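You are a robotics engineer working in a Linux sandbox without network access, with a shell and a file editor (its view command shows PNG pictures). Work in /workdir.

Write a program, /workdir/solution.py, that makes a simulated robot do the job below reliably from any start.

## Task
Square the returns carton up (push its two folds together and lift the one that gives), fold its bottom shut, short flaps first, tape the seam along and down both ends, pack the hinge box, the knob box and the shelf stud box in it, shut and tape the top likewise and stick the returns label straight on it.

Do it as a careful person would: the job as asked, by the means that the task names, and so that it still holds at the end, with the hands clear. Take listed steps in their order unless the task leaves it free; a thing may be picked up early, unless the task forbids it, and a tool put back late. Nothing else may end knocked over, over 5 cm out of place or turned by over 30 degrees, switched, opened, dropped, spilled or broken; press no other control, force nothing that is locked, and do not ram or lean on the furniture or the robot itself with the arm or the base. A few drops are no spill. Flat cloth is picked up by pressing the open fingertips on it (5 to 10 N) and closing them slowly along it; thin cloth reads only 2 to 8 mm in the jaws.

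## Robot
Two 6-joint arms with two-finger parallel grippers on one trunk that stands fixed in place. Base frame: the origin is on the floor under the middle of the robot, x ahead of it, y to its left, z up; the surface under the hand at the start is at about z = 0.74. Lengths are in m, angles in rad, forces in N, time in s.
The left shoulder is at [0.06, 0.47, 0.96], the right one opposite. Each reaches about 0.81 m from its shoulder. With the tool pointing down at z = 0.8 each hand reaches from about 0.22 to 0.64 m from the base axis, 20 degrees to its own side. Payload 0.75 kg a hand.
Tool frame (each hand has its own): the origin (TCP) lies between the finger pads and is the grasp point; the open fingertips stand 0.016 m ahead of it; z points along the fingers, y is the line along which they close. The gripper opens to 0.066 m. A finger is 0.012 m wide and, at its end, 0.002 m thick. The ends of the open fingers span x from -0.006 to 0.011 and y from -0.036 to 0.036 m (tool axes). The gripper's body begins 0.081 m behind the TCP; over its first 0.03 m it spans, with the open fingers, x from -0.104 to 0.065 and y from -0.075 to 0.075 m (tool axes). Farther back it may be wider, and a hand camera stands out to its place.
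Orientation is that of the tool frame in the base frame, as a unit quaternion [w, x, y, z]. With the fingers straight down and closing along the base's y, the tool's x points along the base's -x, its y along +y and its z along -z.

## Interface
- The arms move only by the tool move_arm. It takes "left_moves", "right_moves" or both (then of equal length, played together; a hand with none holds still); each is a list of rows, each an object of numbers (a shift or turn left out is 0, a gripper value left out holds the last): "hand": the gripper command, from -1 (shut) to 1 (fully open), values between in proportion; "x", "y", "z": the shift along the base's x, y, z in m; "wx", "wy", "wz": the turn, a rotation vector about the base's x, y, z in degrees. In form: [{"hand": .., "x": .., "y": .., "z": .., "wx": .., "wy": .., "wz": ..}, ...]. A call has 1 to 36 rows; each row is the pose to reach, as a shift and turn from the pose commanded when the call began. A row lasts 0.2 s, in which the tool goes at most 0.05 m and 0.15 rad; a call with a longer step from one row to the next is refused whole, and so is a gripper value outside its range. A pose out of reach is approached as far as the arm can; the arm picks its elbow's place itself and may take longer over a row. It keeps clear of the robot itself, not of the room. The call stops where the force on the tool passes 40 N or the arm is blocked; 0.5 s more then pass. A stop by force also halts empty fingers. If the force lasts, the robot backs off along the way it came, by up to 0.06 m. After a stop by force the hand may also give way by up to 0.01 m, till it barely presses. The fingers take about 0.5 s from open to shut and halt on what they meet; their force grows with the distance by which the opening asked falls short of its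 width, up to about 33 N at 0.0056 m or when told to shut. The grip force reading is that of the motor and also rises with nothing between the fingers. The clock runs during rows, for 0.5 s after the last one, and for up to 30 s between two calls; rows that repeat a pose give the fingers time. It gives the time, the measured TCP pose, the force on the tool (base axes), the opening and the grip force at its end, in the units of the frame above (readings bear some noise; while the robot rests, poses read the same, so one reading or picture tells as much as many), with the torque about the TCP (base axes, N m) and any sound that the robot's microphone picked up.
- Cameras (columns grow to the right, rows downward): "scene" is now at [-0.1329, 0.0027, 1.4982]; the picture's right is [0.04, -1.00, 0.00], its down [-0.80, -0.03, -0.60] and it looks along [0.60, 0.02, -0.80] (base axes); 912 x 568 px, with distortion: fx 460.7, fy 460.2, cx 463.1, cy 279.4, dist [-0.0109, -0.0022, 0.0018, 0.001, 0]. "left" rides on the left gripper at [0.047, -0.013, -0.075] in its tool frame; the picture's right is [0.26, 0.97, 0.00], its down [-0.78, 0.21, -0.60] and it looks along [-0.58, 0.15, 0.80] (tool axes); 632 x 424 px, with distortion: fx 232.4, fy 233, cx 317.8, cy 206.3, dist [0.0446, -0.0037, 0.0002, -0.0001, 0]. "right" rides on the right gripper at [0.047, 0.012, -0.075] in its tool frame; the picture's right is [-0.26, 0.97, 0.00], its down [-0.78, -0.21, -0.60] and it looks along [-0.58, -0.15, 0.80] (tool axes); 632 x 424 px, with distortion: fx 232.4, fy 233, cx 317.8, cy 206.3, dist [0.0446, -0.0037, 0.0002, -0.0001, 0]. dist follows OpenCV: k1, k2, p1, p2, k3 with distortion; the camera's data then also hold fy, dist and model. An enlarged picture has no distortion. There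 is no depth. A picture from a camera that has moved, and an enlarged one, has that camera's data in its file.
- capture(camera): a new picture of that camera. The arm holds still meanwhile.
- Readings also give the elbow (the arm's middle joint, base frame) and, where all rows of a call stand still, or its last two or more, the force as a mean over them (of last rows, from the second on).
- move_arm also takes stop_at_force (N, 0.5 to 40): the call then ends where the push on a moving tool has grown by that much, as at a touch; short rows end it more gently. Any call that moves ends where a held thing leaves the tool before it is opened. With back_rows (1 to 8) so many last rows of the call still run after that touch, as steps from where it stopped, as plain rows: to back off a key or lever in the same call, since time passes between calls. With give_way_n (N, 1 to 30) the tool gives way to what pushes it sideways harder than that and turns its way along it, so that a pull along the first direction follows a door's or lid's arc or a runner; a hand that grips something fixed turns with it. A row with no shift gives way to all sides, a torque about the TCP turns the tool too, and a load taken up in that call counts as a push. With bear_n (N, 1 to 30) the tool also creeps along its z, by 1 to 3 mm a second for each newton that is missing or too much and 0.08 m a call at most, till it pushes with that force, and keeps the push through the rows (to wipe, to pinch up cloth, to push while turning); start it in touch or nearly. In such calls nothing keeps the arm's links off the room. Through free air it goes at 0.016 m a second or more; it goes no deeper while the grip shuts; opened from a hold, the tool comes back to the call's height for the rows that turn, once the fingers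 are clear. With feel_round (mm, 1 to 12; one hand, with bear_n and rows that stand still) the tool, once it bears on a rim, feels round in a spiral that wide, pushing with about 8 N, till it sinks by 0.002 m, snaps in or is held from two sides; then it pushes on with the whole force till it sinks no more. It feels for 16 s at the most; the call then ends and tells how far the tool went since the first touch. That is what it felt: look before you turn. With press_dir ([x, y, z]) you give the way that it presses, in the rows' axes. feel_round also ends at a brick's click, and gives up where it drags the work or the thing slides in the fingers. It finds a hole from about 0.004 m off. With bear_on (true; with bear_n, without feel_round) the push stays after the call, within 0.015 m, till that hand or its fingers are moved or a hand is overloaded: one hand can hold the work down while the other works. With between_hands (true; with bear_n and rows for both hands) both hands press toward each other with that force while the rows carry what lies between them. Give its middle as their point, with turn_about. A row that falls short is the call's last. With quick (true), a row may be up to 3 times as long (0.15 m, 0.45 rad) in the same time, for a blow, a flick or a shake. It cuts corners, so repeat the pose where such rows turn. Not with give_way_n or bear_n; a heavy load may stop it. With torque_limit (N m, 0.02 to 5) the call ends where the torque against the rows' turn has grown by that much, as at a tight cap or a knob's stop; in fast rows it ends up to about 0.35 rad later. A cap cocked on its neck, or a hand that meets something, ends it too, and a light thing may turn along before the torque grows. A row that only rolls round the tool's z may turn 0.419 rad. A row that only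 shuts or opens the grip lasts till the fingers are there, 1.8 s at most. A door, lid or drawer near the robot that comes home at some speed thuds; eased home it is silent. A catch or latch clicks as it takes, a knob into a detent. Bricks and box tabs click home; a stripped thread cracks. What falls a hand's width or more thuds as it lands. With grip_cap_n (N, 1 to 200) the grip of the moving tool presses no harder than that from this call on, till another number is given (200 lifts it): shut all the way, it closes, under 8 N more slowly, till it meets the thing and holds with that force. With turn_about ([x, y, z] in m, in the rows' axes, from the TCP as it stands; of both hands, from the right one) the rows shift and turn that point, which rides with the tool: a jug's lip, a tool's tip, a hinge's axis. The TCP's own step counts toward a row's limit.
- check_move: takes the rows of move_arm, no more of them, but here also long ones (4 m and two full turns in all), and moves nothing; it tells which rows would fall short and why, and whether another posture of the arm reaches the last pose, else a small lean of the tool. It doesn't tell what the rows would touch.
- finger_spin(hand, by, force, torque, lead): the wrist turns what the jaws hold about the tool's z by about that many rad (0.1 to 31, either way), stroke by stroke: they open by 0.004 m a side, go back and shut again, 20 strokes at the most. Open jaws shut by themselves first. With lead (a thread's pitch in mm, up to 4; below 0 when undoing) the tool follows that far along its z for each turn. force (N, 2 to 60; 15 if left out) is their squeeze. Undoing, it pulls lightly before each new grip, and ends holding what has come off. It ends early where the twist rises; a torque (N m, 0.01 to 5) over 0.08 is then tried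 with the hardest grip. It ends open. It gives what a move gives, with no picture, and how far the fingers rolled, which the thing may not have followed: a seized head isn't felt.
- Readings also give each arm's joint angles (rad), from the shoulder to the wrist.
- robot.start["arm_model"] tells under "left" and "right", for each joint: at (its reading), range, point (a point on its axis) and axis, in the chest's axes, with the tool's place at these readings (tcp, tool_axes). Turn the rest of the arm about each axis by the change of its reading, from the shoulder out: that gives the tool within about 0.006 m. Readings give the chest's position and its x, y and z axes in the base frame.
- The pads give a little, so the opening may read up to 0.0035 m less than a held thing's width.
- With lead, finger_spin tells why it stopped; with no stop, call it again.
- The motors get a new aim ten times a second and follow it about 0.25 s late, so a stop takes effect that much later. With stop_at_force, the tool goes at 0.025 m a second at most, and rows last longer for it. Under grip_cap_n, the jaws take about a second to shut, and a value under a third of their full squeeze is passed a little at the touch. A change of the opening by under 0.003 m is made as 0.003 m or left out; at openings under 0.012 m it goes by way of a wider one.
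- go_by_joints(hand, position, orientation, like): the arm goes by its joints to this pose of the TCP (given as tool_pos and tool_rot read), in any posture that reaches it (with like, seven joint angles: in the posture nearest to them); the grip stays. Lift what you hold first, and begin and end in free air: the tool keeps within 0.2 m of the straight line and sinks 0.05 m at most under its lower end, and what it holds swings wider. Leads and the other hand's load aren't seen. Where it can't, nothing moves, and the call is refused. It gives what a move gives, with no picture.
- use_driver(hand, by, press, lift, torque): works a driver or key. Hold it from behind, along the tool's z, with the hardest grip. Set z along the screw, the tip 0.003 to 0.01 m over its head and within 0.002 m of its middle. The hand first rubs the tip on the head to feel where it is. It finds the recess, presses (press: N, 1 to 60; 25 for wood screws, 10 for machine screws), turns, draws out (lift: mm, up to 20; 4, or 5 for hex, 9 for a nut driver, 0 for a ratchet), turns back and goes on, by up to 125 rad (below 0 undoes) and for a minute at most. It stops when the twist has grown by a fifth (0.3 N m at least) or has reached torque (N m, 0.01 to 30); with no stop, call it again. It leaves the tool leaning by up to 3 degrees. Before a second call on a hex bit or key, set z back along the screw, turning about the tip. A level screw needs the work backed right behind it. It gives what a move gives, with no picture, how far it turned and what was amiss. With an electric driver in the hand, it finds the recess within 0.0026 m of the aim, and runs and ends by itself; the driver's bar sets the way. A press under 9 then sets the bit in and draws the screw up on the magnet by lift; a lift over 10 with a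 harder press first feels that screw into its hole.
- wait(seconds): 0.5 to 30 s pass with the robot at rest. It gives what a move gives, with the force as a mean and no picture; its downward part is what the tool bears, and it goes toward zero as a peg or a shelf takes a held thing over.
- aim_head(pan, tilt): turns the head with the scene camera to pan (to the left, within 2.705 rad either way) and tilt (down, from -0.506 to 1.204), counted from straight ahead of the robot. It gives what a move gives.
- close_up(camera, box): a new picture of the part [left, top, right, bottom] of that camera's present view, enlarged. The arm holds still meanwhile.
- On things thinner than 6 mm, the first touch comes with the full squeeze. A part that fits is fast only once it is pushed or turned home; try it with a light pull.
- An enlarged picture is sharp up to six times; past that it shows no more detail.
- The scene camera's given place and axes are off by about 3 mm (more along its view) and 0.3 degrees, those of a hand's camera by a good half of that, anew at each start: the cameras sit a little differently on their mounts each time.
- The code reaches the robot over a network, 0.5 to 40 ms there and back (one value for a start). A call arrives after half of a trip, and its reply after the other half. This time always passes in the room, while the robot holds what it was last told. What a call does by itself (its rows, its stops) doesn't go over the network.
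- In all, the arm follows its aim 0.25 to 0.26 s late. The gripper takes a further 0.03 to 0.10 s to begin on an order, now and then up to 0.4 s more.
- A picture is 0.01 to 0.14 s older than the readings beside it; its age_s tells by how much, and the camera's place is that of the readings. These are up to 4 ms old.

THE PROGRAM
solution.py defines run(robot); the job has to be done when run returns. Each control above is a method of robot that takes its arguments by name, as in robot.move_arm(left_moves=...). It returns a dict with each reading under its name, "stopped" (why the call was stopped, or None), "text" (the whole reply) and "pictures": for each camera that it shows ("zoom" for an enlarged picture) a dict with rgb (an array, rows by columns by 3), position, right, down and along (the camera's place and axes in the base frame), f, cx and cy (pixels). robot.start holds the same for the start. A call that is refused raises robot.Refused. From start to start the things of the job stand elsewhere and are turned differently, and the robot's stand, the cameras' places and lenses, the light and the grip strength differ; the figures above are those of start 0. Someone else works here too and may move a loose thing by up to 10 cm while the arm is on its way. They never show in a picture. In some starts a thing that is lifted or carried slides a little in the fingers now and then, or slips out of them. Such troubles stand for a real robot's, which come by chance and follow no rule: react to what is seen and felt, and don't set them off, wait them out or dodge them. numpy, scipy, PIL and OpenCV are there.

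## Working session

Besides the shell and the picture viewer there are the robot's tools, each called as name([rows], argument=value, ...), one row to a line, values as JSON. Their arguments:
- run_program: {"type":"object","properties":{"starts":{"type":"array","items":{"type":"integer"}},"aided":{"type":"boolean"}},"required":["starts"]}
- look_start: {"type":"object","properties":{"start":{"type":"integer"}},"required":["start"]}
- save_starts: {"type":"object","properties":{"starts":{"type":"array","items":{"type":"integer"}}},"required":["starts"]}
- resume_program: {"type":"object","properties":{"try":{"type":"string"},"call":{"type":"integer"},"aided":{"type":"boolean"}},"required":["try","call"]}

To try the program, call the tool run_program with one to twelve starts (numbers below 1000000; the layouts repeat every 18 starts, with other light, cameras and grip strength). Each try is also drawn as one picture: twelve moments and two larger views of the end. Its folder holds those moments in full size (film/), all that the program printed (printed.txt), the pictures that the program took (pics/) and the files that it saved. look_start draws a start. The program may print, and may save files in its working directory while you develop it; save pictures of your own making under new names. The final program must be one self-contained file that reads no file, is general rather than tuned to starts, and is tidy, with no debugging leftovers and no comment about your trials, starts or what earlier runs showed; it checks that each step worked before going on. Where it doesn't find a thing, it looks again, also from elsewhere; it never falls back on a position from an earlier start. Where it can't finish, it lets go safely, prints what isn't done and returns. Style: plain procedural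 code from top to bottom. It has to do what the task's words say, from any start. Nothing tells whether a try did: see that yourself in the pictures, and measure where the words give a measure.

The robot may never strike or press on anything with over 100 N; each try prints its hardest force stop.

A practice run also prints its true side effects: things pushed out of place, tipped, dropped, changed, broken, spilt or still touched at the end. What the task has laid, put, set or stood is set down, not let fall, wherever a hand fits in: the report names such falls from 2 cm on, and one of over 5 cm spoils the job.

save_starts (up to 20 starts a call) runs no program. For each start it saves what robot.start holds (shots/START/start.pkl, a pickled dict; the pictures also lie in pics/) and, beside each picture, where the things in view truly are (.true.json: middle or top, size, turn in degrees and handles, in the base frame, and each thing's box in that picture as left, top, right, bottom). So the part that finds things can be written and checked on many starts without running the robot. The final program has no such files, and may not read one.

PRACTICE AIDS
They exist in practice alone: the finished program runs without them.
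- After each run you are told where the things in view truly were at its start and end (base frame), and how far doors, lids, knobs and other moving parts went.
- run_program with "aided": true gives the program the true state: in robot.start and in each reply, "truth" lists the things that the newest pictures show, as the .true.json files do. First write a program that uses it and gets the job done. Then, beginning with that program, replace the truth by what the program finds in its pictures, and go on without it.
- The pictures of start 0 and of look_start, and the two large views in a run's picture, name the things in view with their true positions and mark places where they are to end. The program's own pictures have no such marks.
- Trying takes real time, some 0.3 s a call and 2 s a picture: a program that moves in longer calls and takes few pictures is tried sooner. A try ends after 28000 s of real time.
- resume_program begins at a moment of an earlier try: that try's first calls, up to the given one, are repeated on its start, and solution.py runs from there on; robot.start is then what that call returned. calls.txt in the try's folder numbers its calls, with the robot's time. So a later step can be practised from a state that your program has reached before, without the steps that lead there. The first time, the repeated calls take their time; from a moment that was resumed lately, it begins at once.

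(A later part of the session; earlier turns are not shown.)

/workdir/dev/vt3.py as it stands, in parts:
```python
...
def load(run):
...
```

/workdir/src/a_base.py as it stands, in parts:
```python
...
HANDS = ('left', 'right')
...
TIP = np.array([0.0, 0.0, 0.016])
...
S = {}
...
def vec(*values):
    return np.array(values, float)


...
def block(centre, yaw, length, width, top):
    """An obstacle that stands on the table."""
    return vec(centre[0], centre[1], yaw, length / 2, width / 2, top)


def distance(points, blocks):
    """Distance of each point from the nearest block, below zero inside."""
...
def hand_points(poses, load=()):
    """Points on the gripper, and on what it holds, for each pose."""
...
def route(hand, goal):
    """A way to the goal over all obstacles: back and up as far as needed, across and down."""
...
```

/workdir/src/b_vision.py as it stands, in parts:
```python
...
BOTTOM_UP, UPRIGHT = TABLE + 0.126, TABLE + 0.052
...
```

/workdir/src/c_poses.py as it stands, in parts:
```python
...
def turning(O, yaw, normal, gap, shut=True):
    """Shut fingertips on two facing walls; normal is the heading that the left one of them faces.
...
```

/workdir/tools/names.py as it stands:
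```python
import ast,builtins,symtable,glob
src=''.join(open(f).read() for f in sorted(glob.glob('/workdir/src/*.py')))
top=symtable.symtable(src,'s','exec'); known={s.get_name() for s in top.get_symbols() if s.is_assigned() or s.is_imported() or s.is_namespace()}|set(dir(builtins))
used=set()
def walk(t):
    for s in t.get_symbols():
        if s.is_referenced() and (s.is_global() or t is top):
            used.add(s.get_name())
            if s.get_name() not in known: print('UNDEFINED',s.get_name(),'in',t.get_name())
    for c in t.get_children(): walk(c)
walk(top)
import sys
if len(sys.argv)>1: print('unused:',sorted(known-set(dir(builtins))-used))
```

View /workdir/m.png

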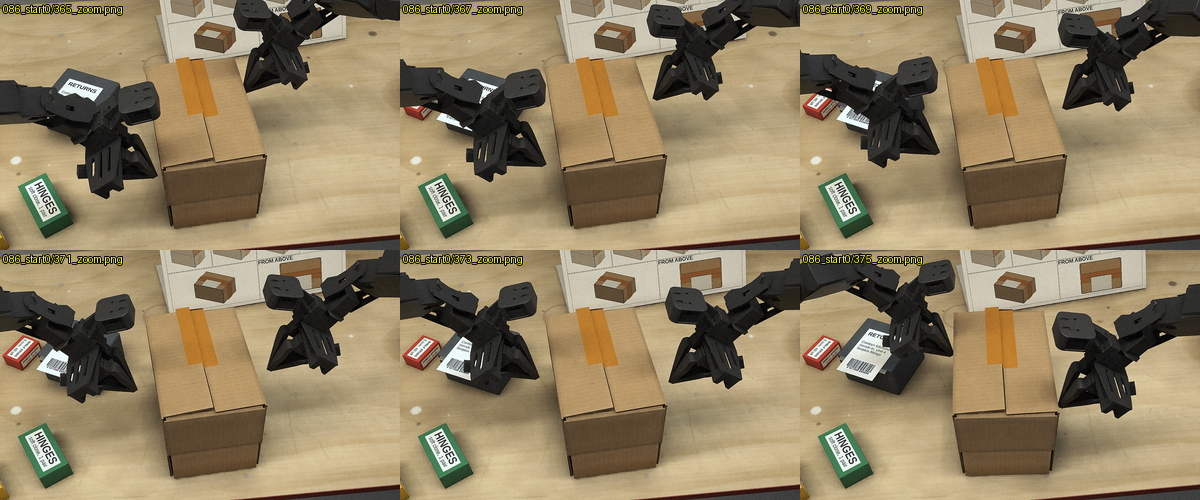

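```bash
cd /workdir && cat > dev/t.py <<'P'
exec(open('/workdir/dev/vt3.py').read())
S.update(pickle.loads(pickle.load(open('runs/085_start0/states.pkl','rb'))[308]))
O=vec(0.376,-0.036,BOTTOM_UP); yaw=-43.2
S['blocks']['carton']=[block(O,yaw,0.227,0.157,0.92)]
for h,a,b in zip(HANDS,turning(O,-48,42,0.025),turning(O,yaw,136.8,0.022)):
    S['command'][h]=a[:2]; S['trim'][h]=(0*X,np.eye(3))
    w=route(h,b); print(h,len(w)); print(np.array([p+R@TIP for p,R,_ in w]).T); print(distance(hand_points(w),S['blocks']['carton']).min(1))
P
python3 dev/t.py; grep -E "^31[2-7] " runs/086_start0/calls.txt
```

```text
left 8
[[0.419 0.383 0.347 0.312 0.277 0.277 0.277 0.277]
 [0.029 0.029 0.033 0.043 0.057 0.055 0.057 0.057]
 [0.911 0.923 0.934 0.941 0.946 0.921 0.896 0.896]]
[-0.003  0.002  0.012  0.02   0.033  0.02   0.021  0.021]
right 8
[[ 0.336  0.374  0.411  0.445  0.477  0.477  0.475  0.475]
 [-0.098 -0.1   -0.111 -0.129 -0.153 -0.14  -0.129 -0.129]
 [ 0.913  0.929  0.944  0.957  0.968  0.932  0.896  0.896]]
[-0.006  0.008  0.023  0.035  0.061  0.032  0.021  0.021]
312 464.5 s move_arm
313 464.5 s close_up
314 467.3 s move_arm
315 468.0 s move_arm
316 468.8 s move_arm
317 469.7 s move_arm
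```

```bash
cd /workdir && ls && ls src dev tools && wc -l src/*.py && cat b.sh && cat src/a_base.py
```

```text
__pycache__
b.sh
b_old.sh
dev
m.png
m2.png
o.sh
p.sh
pics
runs
shots
solution.py
src
start0
t1.py
tools
dev:
clib.py
e1.py
e10.py
e11.py
e12.py
e13.py
e14.py
e15.py
e16.py
e17.py
e18.py
e19.py
e2.py
e20.py
e21.py
e22.py
e23.py
e24.py
e25.py
e26.py
e27.py
e28.py
e29.py
e3.py
e30.py
e31.py
e32.py
e33.py
e34.py
e35.py
e36.py
e37.py
e38.py
e39.py
e4.py
e40.py
e41.py
e42.py
e43.py
e44.py
e45.py
e46.py
e5.py
e6.py
e7.py
e8.py
e9.py
g1.py
g2.py
g3.py
g4.py
g5.py
glib.py
harness.py
harness_old.py
kin.py
layouts.pkl
lib0.py
mklay.py
pl1.py
pl2.py
pl3.py
pl4.py
pl5.py
s1.py
t.py
vt1.py
vt2.py
vt3.py
why.py
x1.py

src:
a_base.py
b_vision.py
c_poses.py
d_places.py
e_find.py
f_boxes.py
g_bottom.py
h_tape.py
i_tape.py
j_pack.py
z_run.py

tools:
grid.py
last.sh
mont.py
names.py
ortho.py
ortho0.py
rect.py
  418 src/a_base.py
  335 src/b_vision.py
  224 src/c_poses.py
  113 src/d_places.py
  113 src/e_find.py
  136 src/f_boxes.py
  256 src/g_bottom.py
   37 src/h_tape.py
  114 src/i_tape.py
   26 src/j_pack.py
   11 src/z_run.py
 1783 total
#!/bin/bash
# b.sh [-r rundir call] 'plan code'  : dev build (src + harness);  b.sh final : the real program
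cd /workdir
if [ "$1" = "final" ]; then cat src/*.py > solution.py; python3 -m py_compile solution.py && echo built final; exit; fi
python3 - "$@" <<'P'
import sys,pickle,base64,zlib,glob
a=sys.argv[1:]; B=0; ST=''
if a and a[0]=='-r':
    B=int(a[2]); ST=base64.b64encode(zlib.compress(pickle.load(open(glob.glob('runs/%s*'%a[1])[0]+'/states.pkl','rb'))[B])).decode(); a=a[3:]
trace='survey shift_box drag_flat push_folds stand_up make_square lay_short_flaps sink_short_flaps arrange fold_short fold_long take_gun put_gun_back tape_seam turn_over spread_flaps pack_box take_label stick_label'
src=''.join(open(f).read() for f in sorted(glob.glob('src/*.py')))
open('solution.py','w').write(src+'\n_BASE = %d; _STATE = %r; _PLAN = %r; _TRACE = %r\n'%(B,ST,a[0] if a else '',trace)+open('dev/harness.py').read())
P
python3 -c "exec(open('solution.py').read())" && python3 tools/names.py && echo built
"""Squares up, packs, tapes and labels a returns carton with two arms.

Lengths are in metres and angles in degrees, joint angles in radians. A pose is
(TCP position, tool axes as columns, gripper command or None). For the carton,
u runs along its seam and n points to the left of u. A step that cannot go on
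raises RuntimeError; run() then lets go and prints what is left undone.
"""
import cv2
import numpy as np
from scipy.optimize import minimize
from scipy.spatial.transform import Rotation

X, Y, Z = np.eye(3)
FLAT = np.array([1.0, 1.0, 0.0])
HANDS = ('left', 'right')
SIDE = {'left': 1, 'right': -1}
TABLE = 0.74

# The arm: upper arm, forearm, wrist to TCP, and the bend in the upper arm.
UPPER, FORE, TOOL, BEND = 0.3059, 0.3, 0.2, 0.1974
REACH = 0.601
TIP = np.array([0.0, 0.0, 0.016])
TIP_EDGE = np.array([0.011, 0.0, 0.016])
GRIPPER = np.array(
    [(x, s * y, z) for s in (1, -1) for x, y, z in (
        (0.03, 0.075, -0.081), (-0.03, 0.075, -0.081), (0.03, 0.075, -0.105), (-0.03, 0.075, -0.105),
        (0.065, 0.025, -0.075), (-0.104, 0.022, -0.081), (-0.12, 0.022, -0.14), (-0.065, 0.022, -0.1),
        (0.04, 0.04, -0.16), (0.04, 0.04, -0.23), (-0.04, 0.04, -0.23))])
FINGERS = np.array(
    [(x, s * y, z) for s in (1, -1) for x, y, z in (
        (0.002, 0.003, 0.016), (0.002, 0.01, -0.02), (0.025, 0.018, -0.055), (-0.025, 0.018, -0.055))])

# The robot, its last readings, the commanded poses and all that has been seen.
S = {}


# ---------------------------------------------------------------- geometry

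def vec(*values):
    return np.array(values, float)


def unit(v):
    return np.asarray(v, float) / np.linalg.norm(v)


def sin(degrees):
    return np.sin(np.radians(degrees))


def cos(degrees):
    return np.cos(np.radians(degrees))


def heading(degrees):
    return vec(cos(degrees), sin(degrees), 0)


def bearing(v):
    return np.degrees(np.arctan2(v[1], v[0]))


def wrap(degrees, period=360):
    return (degrees + period / 2) % period - period / 2


def turn(axis, degrees):
    return Rotation.from_rotvec(unit(axis) * np.radians(degrees)).as_matrix()


def turn_between(a, b):
    """Rotation vector (radians) that takes axes a to axes b."""
    return Rotation.from_matrix(b @ a.T).as_rotvec()


def part_turn(a, b, share):
    return Rotation.from_rotvec(turn_between(a, b) * share).as_matrix() @ a


def at_height(p, z):
    return vec(p[0], p[1], z)


def axes(z, x):
    """Tool axes with the fingers along z and the tool's x as near to x as can be."""
    z = unit(z)
    x = unit(x - z * (x @ z))
    return np.column_stack([x, np.cross(z, x), z])


def leaning(way, lean):
    """Fingers down, tipped by lean toward the level direction way, closing across it."""
    return axes(way * sin(lean) - Z * cos(lean), -way * cos(lean) - Z * sin(lean))


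def tip_at(point, R, grip=None, spot=TIP):
    """The pose that puts a spot of the tool on a point."""
    return point - R @ spot, R, grip


def shifted(pose, by):
    return pose[0] + by, pose[1], pose[2]


def gripping(pose, grip):
    return pose[0], pose[1], grip


def jaws(width):
    """Gripper command for an opening."""
    return float(np.clip(width / 0.033 - 1, -1, 1))


# ------------------------------------------------- kinematics and clearance

def shoulder(hand):
    return vec(0.06, 0.47 * SIDE[hand], 0.96)


def joints(hand, P, R):
    """Azimuth, the slopes of upper arm and forearm and the three wrist angles; and the wrist's distance."""
    wrist = P - TOOL * R[..., 2] - shoulder(hand)
    reach = np.linalg.norm(wrist, axis=-1)
    d = np.clip(reach, 0.05, UPPER + FORE - 1e-4)
    azimuth = np.arctan2(wrist[..., 1], wrist[..., 0])
    slope = np.arctan2(np.hypot(wrist[..., 0], wrist[..., 1]), wrist[..., 2])
    upper = slope - np.arccos((UPPER ** 2 + d * d - FORE ** 2) / (2 * UPPER * d))
    fore = slope + np.arccos((FORE ** 2 + d * d - UPPER ** 2) / (2 * FORE * d))
    base = Rotation.from_euler('ZY', np.stack([azimuth, fore], -1).reshape(-1, 2)).as_matrix()
    M = np.swapaxes(base.reshape(azimuth.shape + (3, 3)), -1, -2) @ R
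    return np.stack([azimuth, upper, fore, np.arctan2(M[..., 1, 2], M[..., 0, 2]),
                     np.arccos(np.clip(M[..., 2, 2], -1, 1)), np.arctan2(M[..., 2, 1], -M[..., 2, 0])], -1), reach


def tool_poses(hand, q):
    R = (Rotation.from_euler('ZY', q[:, [0, 2]]) * Rotation.from_euler('ZYZ', q[:, 3:])).as_matrix()
    out = UPPER * np.sin(q[:, 1]) + FORE * np.sin(q[:, 2])
    up = UPPER * np.cos(q[:, 1]) + FORE * np.cos(q[:, 2])
    return shoulder(hand) + np.stack([out * np.cos(q[:, 0]), out * np.sin(q[:, 0]), up], -1) + TOOL * R[..., 2], R


def block(centre, yaw, length, width, top):
    """An obstacle that stands on the table."""
    return vec(centre[0], centre[1], yaw, length / 2, width / 2, top)


def distance(points, blocks):
    """Distance of each point from the nearest block, below zero inside."""
    nearest = np.full(points.shape[:-1], 1.0)
    for x, y, yaw, a, b, top in blocks:
        dx, dy = points[..., 0] - x, points[..., 1] - y
        gaps = np.stack([np.abs(dx * cos(yaw) + dy * sin(yaw)) - a,
                         np.abs(dy * cos(yaw) - dx * sin(yaw)) - b, points[..., 2] - top])
        nearest = np.minimum(nearest, np.sqrt((np.maximum(gaps, 0) ** 2).sum(0)) + np.minimum(gaps.max(0), 0))
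    return nearest


def clearance(points, blocks, shifts):
    """Least distance of the points from the blocks, up to 0.04, for each level shift of them all."""
    least = np.full(len(shifts), 0.04)
    for one in blocks:
        low = points[points[:, 2] < one[5] + 0.04]
        if len(low) and len(shifts):
            least = np.minimum(least, distance(low + shifts[:, None], [one]).min(1))
    return least


def obstacles(*but):
    return [b for name, blocks in S['blocks'].items() if name not in but for b in blocks]


def hand_points(poses, load=()):
    """Points on the gripper, and on what it holds, for each pose."""
    clouds = []
    for p, R, grip in poses:
        fingers = FINGERS + np.sign(FINGERS) * Y * 0.0165 * (1 + (1 if grip is None else grip))
        clouds.append(p + np.vstack([GRIPPER, fingers, np.reshape(load, (-1, 3))]) @ R.T)
    return np.array(clouds)


def ease(hand, poses, blocks=(), shifts=np.zeros((1, 3)), load=()):
    """Least margin of the poses to the arm's limits and to the blocks, for each shift of them all."""
    P = np.array([pose[0] for pose in poses]) + shifts[:, None]
    q, reach = joints(hand, P, np.array([pose[1] for pose in poses]))
    margin = np.min([REACH - reach, reach - 0.2, 0.15 * (3.0 - np.abs(q[..., 3])),
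                     0.15 * (3.0 - np.abs(q[..., 5])), 0.15 * (2.17 - q[..., 4]), 0.15 * (q[..., 4] - 0.15),
                     0.15 * (1.21 + BEND - q[..., 1])], axis=(0, 2))
    hopeful = margin > -0.02
    points = hand_points(poses, load).reshape(-1, 3)
    margin[hopeful] = np.minimum(margin[hopeful], clearance(points, blocks, shifts[hopeful]))
    return margin


def easiest(hand, ways, blocks):
    """The margin of the way, a list of poses, that suits the arm best, and its number; earlier ones go first."""
    margins = [min(ease(hand, way, blocks)[0], 0.02) for way in ways]
    return max(margins), int(np.argmax(margins))


# ------------------------------------------------------------------ motion

def call(control, **arguments):
    robot = S['robot']
    try:
        reply = getattr(robot, control)(**arguments)
    except robot.Refused as refusal:
        raise RuntimeError('the robot refused %s: %s' % (control, refusal))
    if 'left_tool_pos' in reply:
        S['reading'] = reply
    return reply


def measured(hand):
    w, x, y, z = S['reading'][hand + '_tool_rot']
    return vec(*S['reading'][hand + '_tool_pos']), Rotation.from_quat([x, y, z, w]).as_matrix(), None


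def opening(hand):
    return S['reading'][hand + '_opening']


def aim(hand, by=(0, 0, 0), grip=None):
    """The pose that the hand was last sent to, without its trim, shifted by some."""
    (p, R), (dp, dR) = S['command'][hand], S['trim'][hand]
    return p - dp + by, dR.T @ R, grip


def lag(hand):
    """How far the working point, the TCP or the tape gun's roller, is held back from its command."""
    spot = roller_in_hand() if S['busy'][hand] == 'tape gun' else np.zeros(3)
    (p, R), (at, has, _) = S['command'][hand], measured(hand)
    return p - at + (R - has) @ spot


def within_reach(hand, p, R):
    wrist = p - TOOL * R[:, 2] - shoulder(hand)
    return p - wrist * max(1 - REACH / np.linalg.norm(wrist), 0)


def take_stock(hands, fell_short):
    """After a stop the command is the measured pose; after a row that fell short it has to be set so."""
    for hand in hands:
        S['command'][hand], S['trim'][hand] = measured(hand)[:2], (np.zeros(3), np.eye(3))
        if fell_short:
            try:
                call('go_by_joints', hand=hand, position=list(S['reading'][hand + '_tool_pos']),
                     orientation=list(S['reading'][hand + '_tool_rot']), like=list(S['reading'][hand + '_joint angles']))
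            except RuntimeError as refusal:
                print(refusal)


def move(left=None, right=None, speed=0.2, spin=40, **options):
    """Takes the hands through their poses in straight lines, in step. False if the robot stopped short."""
    ways = {hand: way if isinstance(way, list) else [way] for hand, way in zip(HANDS, (left, right)) if way}
    rows = {hand: [] for hand in ways}
    last = {hand: S['command'][hand] for hand in ways}
    for i in range(max(map(len, ways.values()))):
        goals = {}
        for hand, way in ways.items():
            p, R, grip = way[min(i, len(way) - 1)]
            R = S['trim'][hand][1] @ R
            goals[hand] = within_reach(hand, p + S['trim'][hand][0], R), R, grip
        steps = max(1, int(np.ceil(5 * max(
            max(np.linalg.norm(p - last[hand][0]) / speed,
                np.degrees(np.linalg.norm(turn_between(last[hand][1], R))) / spin)
            for hand, (p, R, _) in goals.items()) - 1e-6)))
        for hand, (p, R, grip) in goals.items():
            p0, R0 = last[hand]
            rows[hand] += [(p0 + (p - p0) * k / steps, part_turn(R0, R, k / steps), grip) for k in range(1, steps + 1)]
            last[hand] = p, R
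    for first in range(0, max(map(len, rows.values())), 36):
        arguments = {}
        for hand in ways:
            p0, R0 = S['command'][hand]
            arguments[hand + '_moves'] = [
                dict(zip(('x', 'y', 'z', 'wx', 'wy', 'wz'), np.r_[p - p0, np.degrees(turn_between(R0, R))].tolist()),
                     **({} if grip is None else {'hand': float(grip)}))
                for p, R, grip in rows[hand][first:first + 36]]
        reply = call('move_arm', **arguments, **options)
        if reply['stopped'] or 'short by' in reply['text']:
            take_stock(HANDS if reply['stopped'] else ways, not reply['stopped'])
            return False
        for hand in ways:
            S['command'][hand] = rows[hand][first:first + 36][-1][:2]
    return True


def move_both(pairs, **options):
    return move([pair[0] for pair in pairs], [pair[1] for pair in pairs], **options)


def nudge(hands, by, **options):
    return move(**{hand: aim(hand, by) for hand in hands}, **options)


def grip(hands, command, force=200):
    return move(**{hand: [aim(hand, grip=command)] * 5 for hand in hands}, grip_cap_n=force)


def retrim(hand, dp, dR=np.eye(3)):
    """Adds to the offset that the hand's later poses get, and gives the pose to send it to anew."""
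    goal = aim(hand)
    S['trim'][hand] = S['trim'][hand][0] + dp, dR @ S['trim'][hand][1]
    return goal


def settle(hands):
    """Trims the command until the soft arm reads where it was sent."""
    for _ in range(2):
        goals = {}
        for hand in hands:
            (p, R, _), (at, has, _) = aim(hand), measured(hand)
            if np.linalg.norm(p - at) > 0.003 or np.linalg.norm(turn_between(has, R)) > 0.03:
                goals[hand] = retrim(hand, np.clip(p - at, -0.035, 0.035), R @ has.T)
        if not goals:
            return
        move(**goals)


def bear_through(pairs, most):
    """Takes both hands through their poses under a load, making up for their give. False if that passes most."""
    for pair in pairs:
        if not move_both([pair], speed=0.06) or max(np.linalg.norm(lag(hand)) for hand in HANDS) > most:
            return False
        for hand in HANDS:
            retrim(hand, 0.7 * (aim(hand)[0] - measured(hand)[0]))
    return True


def posture(hand, pose, bent_back=False):
    """Joint angles for a pose, with the wrist bent the usual way or back."""
    q = joints(hand, *pose[:2])[0]
    return np.r_[q[:3], q[3] - np.pi * np.sign(q[3]), -q[4], q[5] - np.pi * np.sign(q[5])] if bent_back else q


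def swing(hand, a, b):
    """Poses, a row apart, from one posture to another with all joints turning evenly."""
    P, R = tool_poses(hand, np.linspace(a, b, 101))
    turns = Rotation.from_matrix(R[1:] @ np.swapaxes(R[:-1], 1, 2)).magnitude()
    rows = np.cumsum(np.r_[0, np.maximum(np.linalg.norm(np.diff(P, axis=0), axis=1) / 0.045, turns / 0.14)])
    shares = np.interp(np.linspace(0, rows[-1], int(rows[-1]) + 2)[1:], rows, np.linspace(0, 1, 101))
    return [(p, R, None) for p, R in zip(*tool_poses(hand, a + np.outer(shares, b - a)))]


def raised(hand, pose, by):
    """The pose lifted, and drawn in toward the shoulder as far as the reach demands."""
    wrist = pose[0] + Z * by - TOOL * pose[1][:, 2] - shoulder(hand)
    excess = np.hypot(*wrist[:2]) - np.sqrt(max((REACH - 0.005) ** 2 - wrist[2] ** 2, 0.04))
    return shifted(pose, Z * by - unit(wrist * FLAT) * max(excess, 0)) if by else pose


def route(hand, goal):
    """A way to the goal over all obstacles: back and up as far as needed, across and down."""
    start, load, bent_back = aim(hand), S['load'][hand], S['reading'][hand + '_joint angles'][5] < 0
    blocks = obstacles() + [block(X, 0, 4, 4, TABLE)]
    room = lambda poses: distance(hand_points(poses, load), blocks).min(1)
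    lifts = ((0, 0), (0.05, 0), (0.04, 0.04), (0.1, 0), (0.1, 0.04), (0.17, 0), (0.16, 0.04), (0.25, 0))
    best = None
    for ends in sorted(((a, b) for a in lifts for b in lifts), key=np.sum):
        over = [raised(hand, shifted(pose, -back * pose[1][:, 2]), up) for pose, (up, back) in zip((start, goal), ends)]
        stations = [posture(hand, start, bent_back), posture(hand, over[0], bent_back),
                    posture(hand, over[1]), posture(hand, goal)]
        way = [pose for a, b in zip(stations, stations[1:]) if (a != b).any() for pose in swing(hand, a, b)] + [goal]
        places = np.array([pose[0] for pose in way])
        wanted = [room([pose])[0] - 0.004 + 0.25 * np.linalg.norm((places - pose[0]) * FLAT, axis=1) for pose in (start, goal)]
        spare = min((room(way) - np.minimum(np.minimum(*wanted), 0.035)).min(), ease(hand, over)[0] + 0.02)
        if best is None or spare > best[0] + 0.002:
            best = spare, way
        if spare >= 0:
            break
    return [gripping(pose, goal[2]) for pose in best[1]]


def travel(left=None, right=None, exact=True):
    """Brings the hands to poses in free air."""
    goals = {hand: goal for hand, goal in zip(HANDS, (left, right)) if goal}
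    for hand in goals:
        S['trim'][hand] = Z * (GUN_SAG if S['busy'][hand] == 'tape gun' else 0), np.eye(3)
    if not move(**{hand: route(hand, goal) for hand, goal in goals.items()}, speed=0.24, spin=42):
        raise RuntimeError('an arm was stopped on its way')
    if exact:
        settle(goals)


def rest_pose(hand):
    out = heading(35 * SIDE[hand])
    return at_height(shoulder(hand) + out * 0.27, 1.03), leaning(out, 0), 1


def stand_clear(hands=HANDS):
    travel(**{hand: rest_pose(hand) for hand in hands}, exact=False)


def press(hands, way, depth, most=0.07):
    """Advances the hands from free air until each is held back by depth. False if one meets nothing."""
    nudge(hands, way * 0.008, speed=0.05)
    free = {hand: lag(hand) @ way for hand in hands}
    for _ in range(int(most / 0.006)):
        steps = {}
        for hand in hands:
            held = lag(hand) @ way - free[hand]
            if held < depth - 0.002:
                steps[hand] = aim(hand, way * (depth - held if held > 0.003 else max(depth, 0.006)))
                most -= (steps[hand][0] - aim(hand)[0]) @ way / len(hands)
        if not steps:
            return True
        if most < 0 or not move(**steps, speed=0.05):
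            break
    return False


def start_up(robot):
    S.update(robot=robot, reading=robot.start, load={hand: () for hand in HANDS},
             busy={hand: None for hand in HANDS})
    S['command'] = {hand: measured(hand)[:2] for hand in HANDS}
    S['trim'] = {hand: (np.zeros(3), np.eye(3)) for hand in HANDS}
    S['blocks'] = {'robot': [block((-0.1, 0), 0, 0.57, 1.4, 0.83)]
                   + [block(shoulder(hand), 0, 0.14, 0.14, 1.0) for hand in HANDS]}
```

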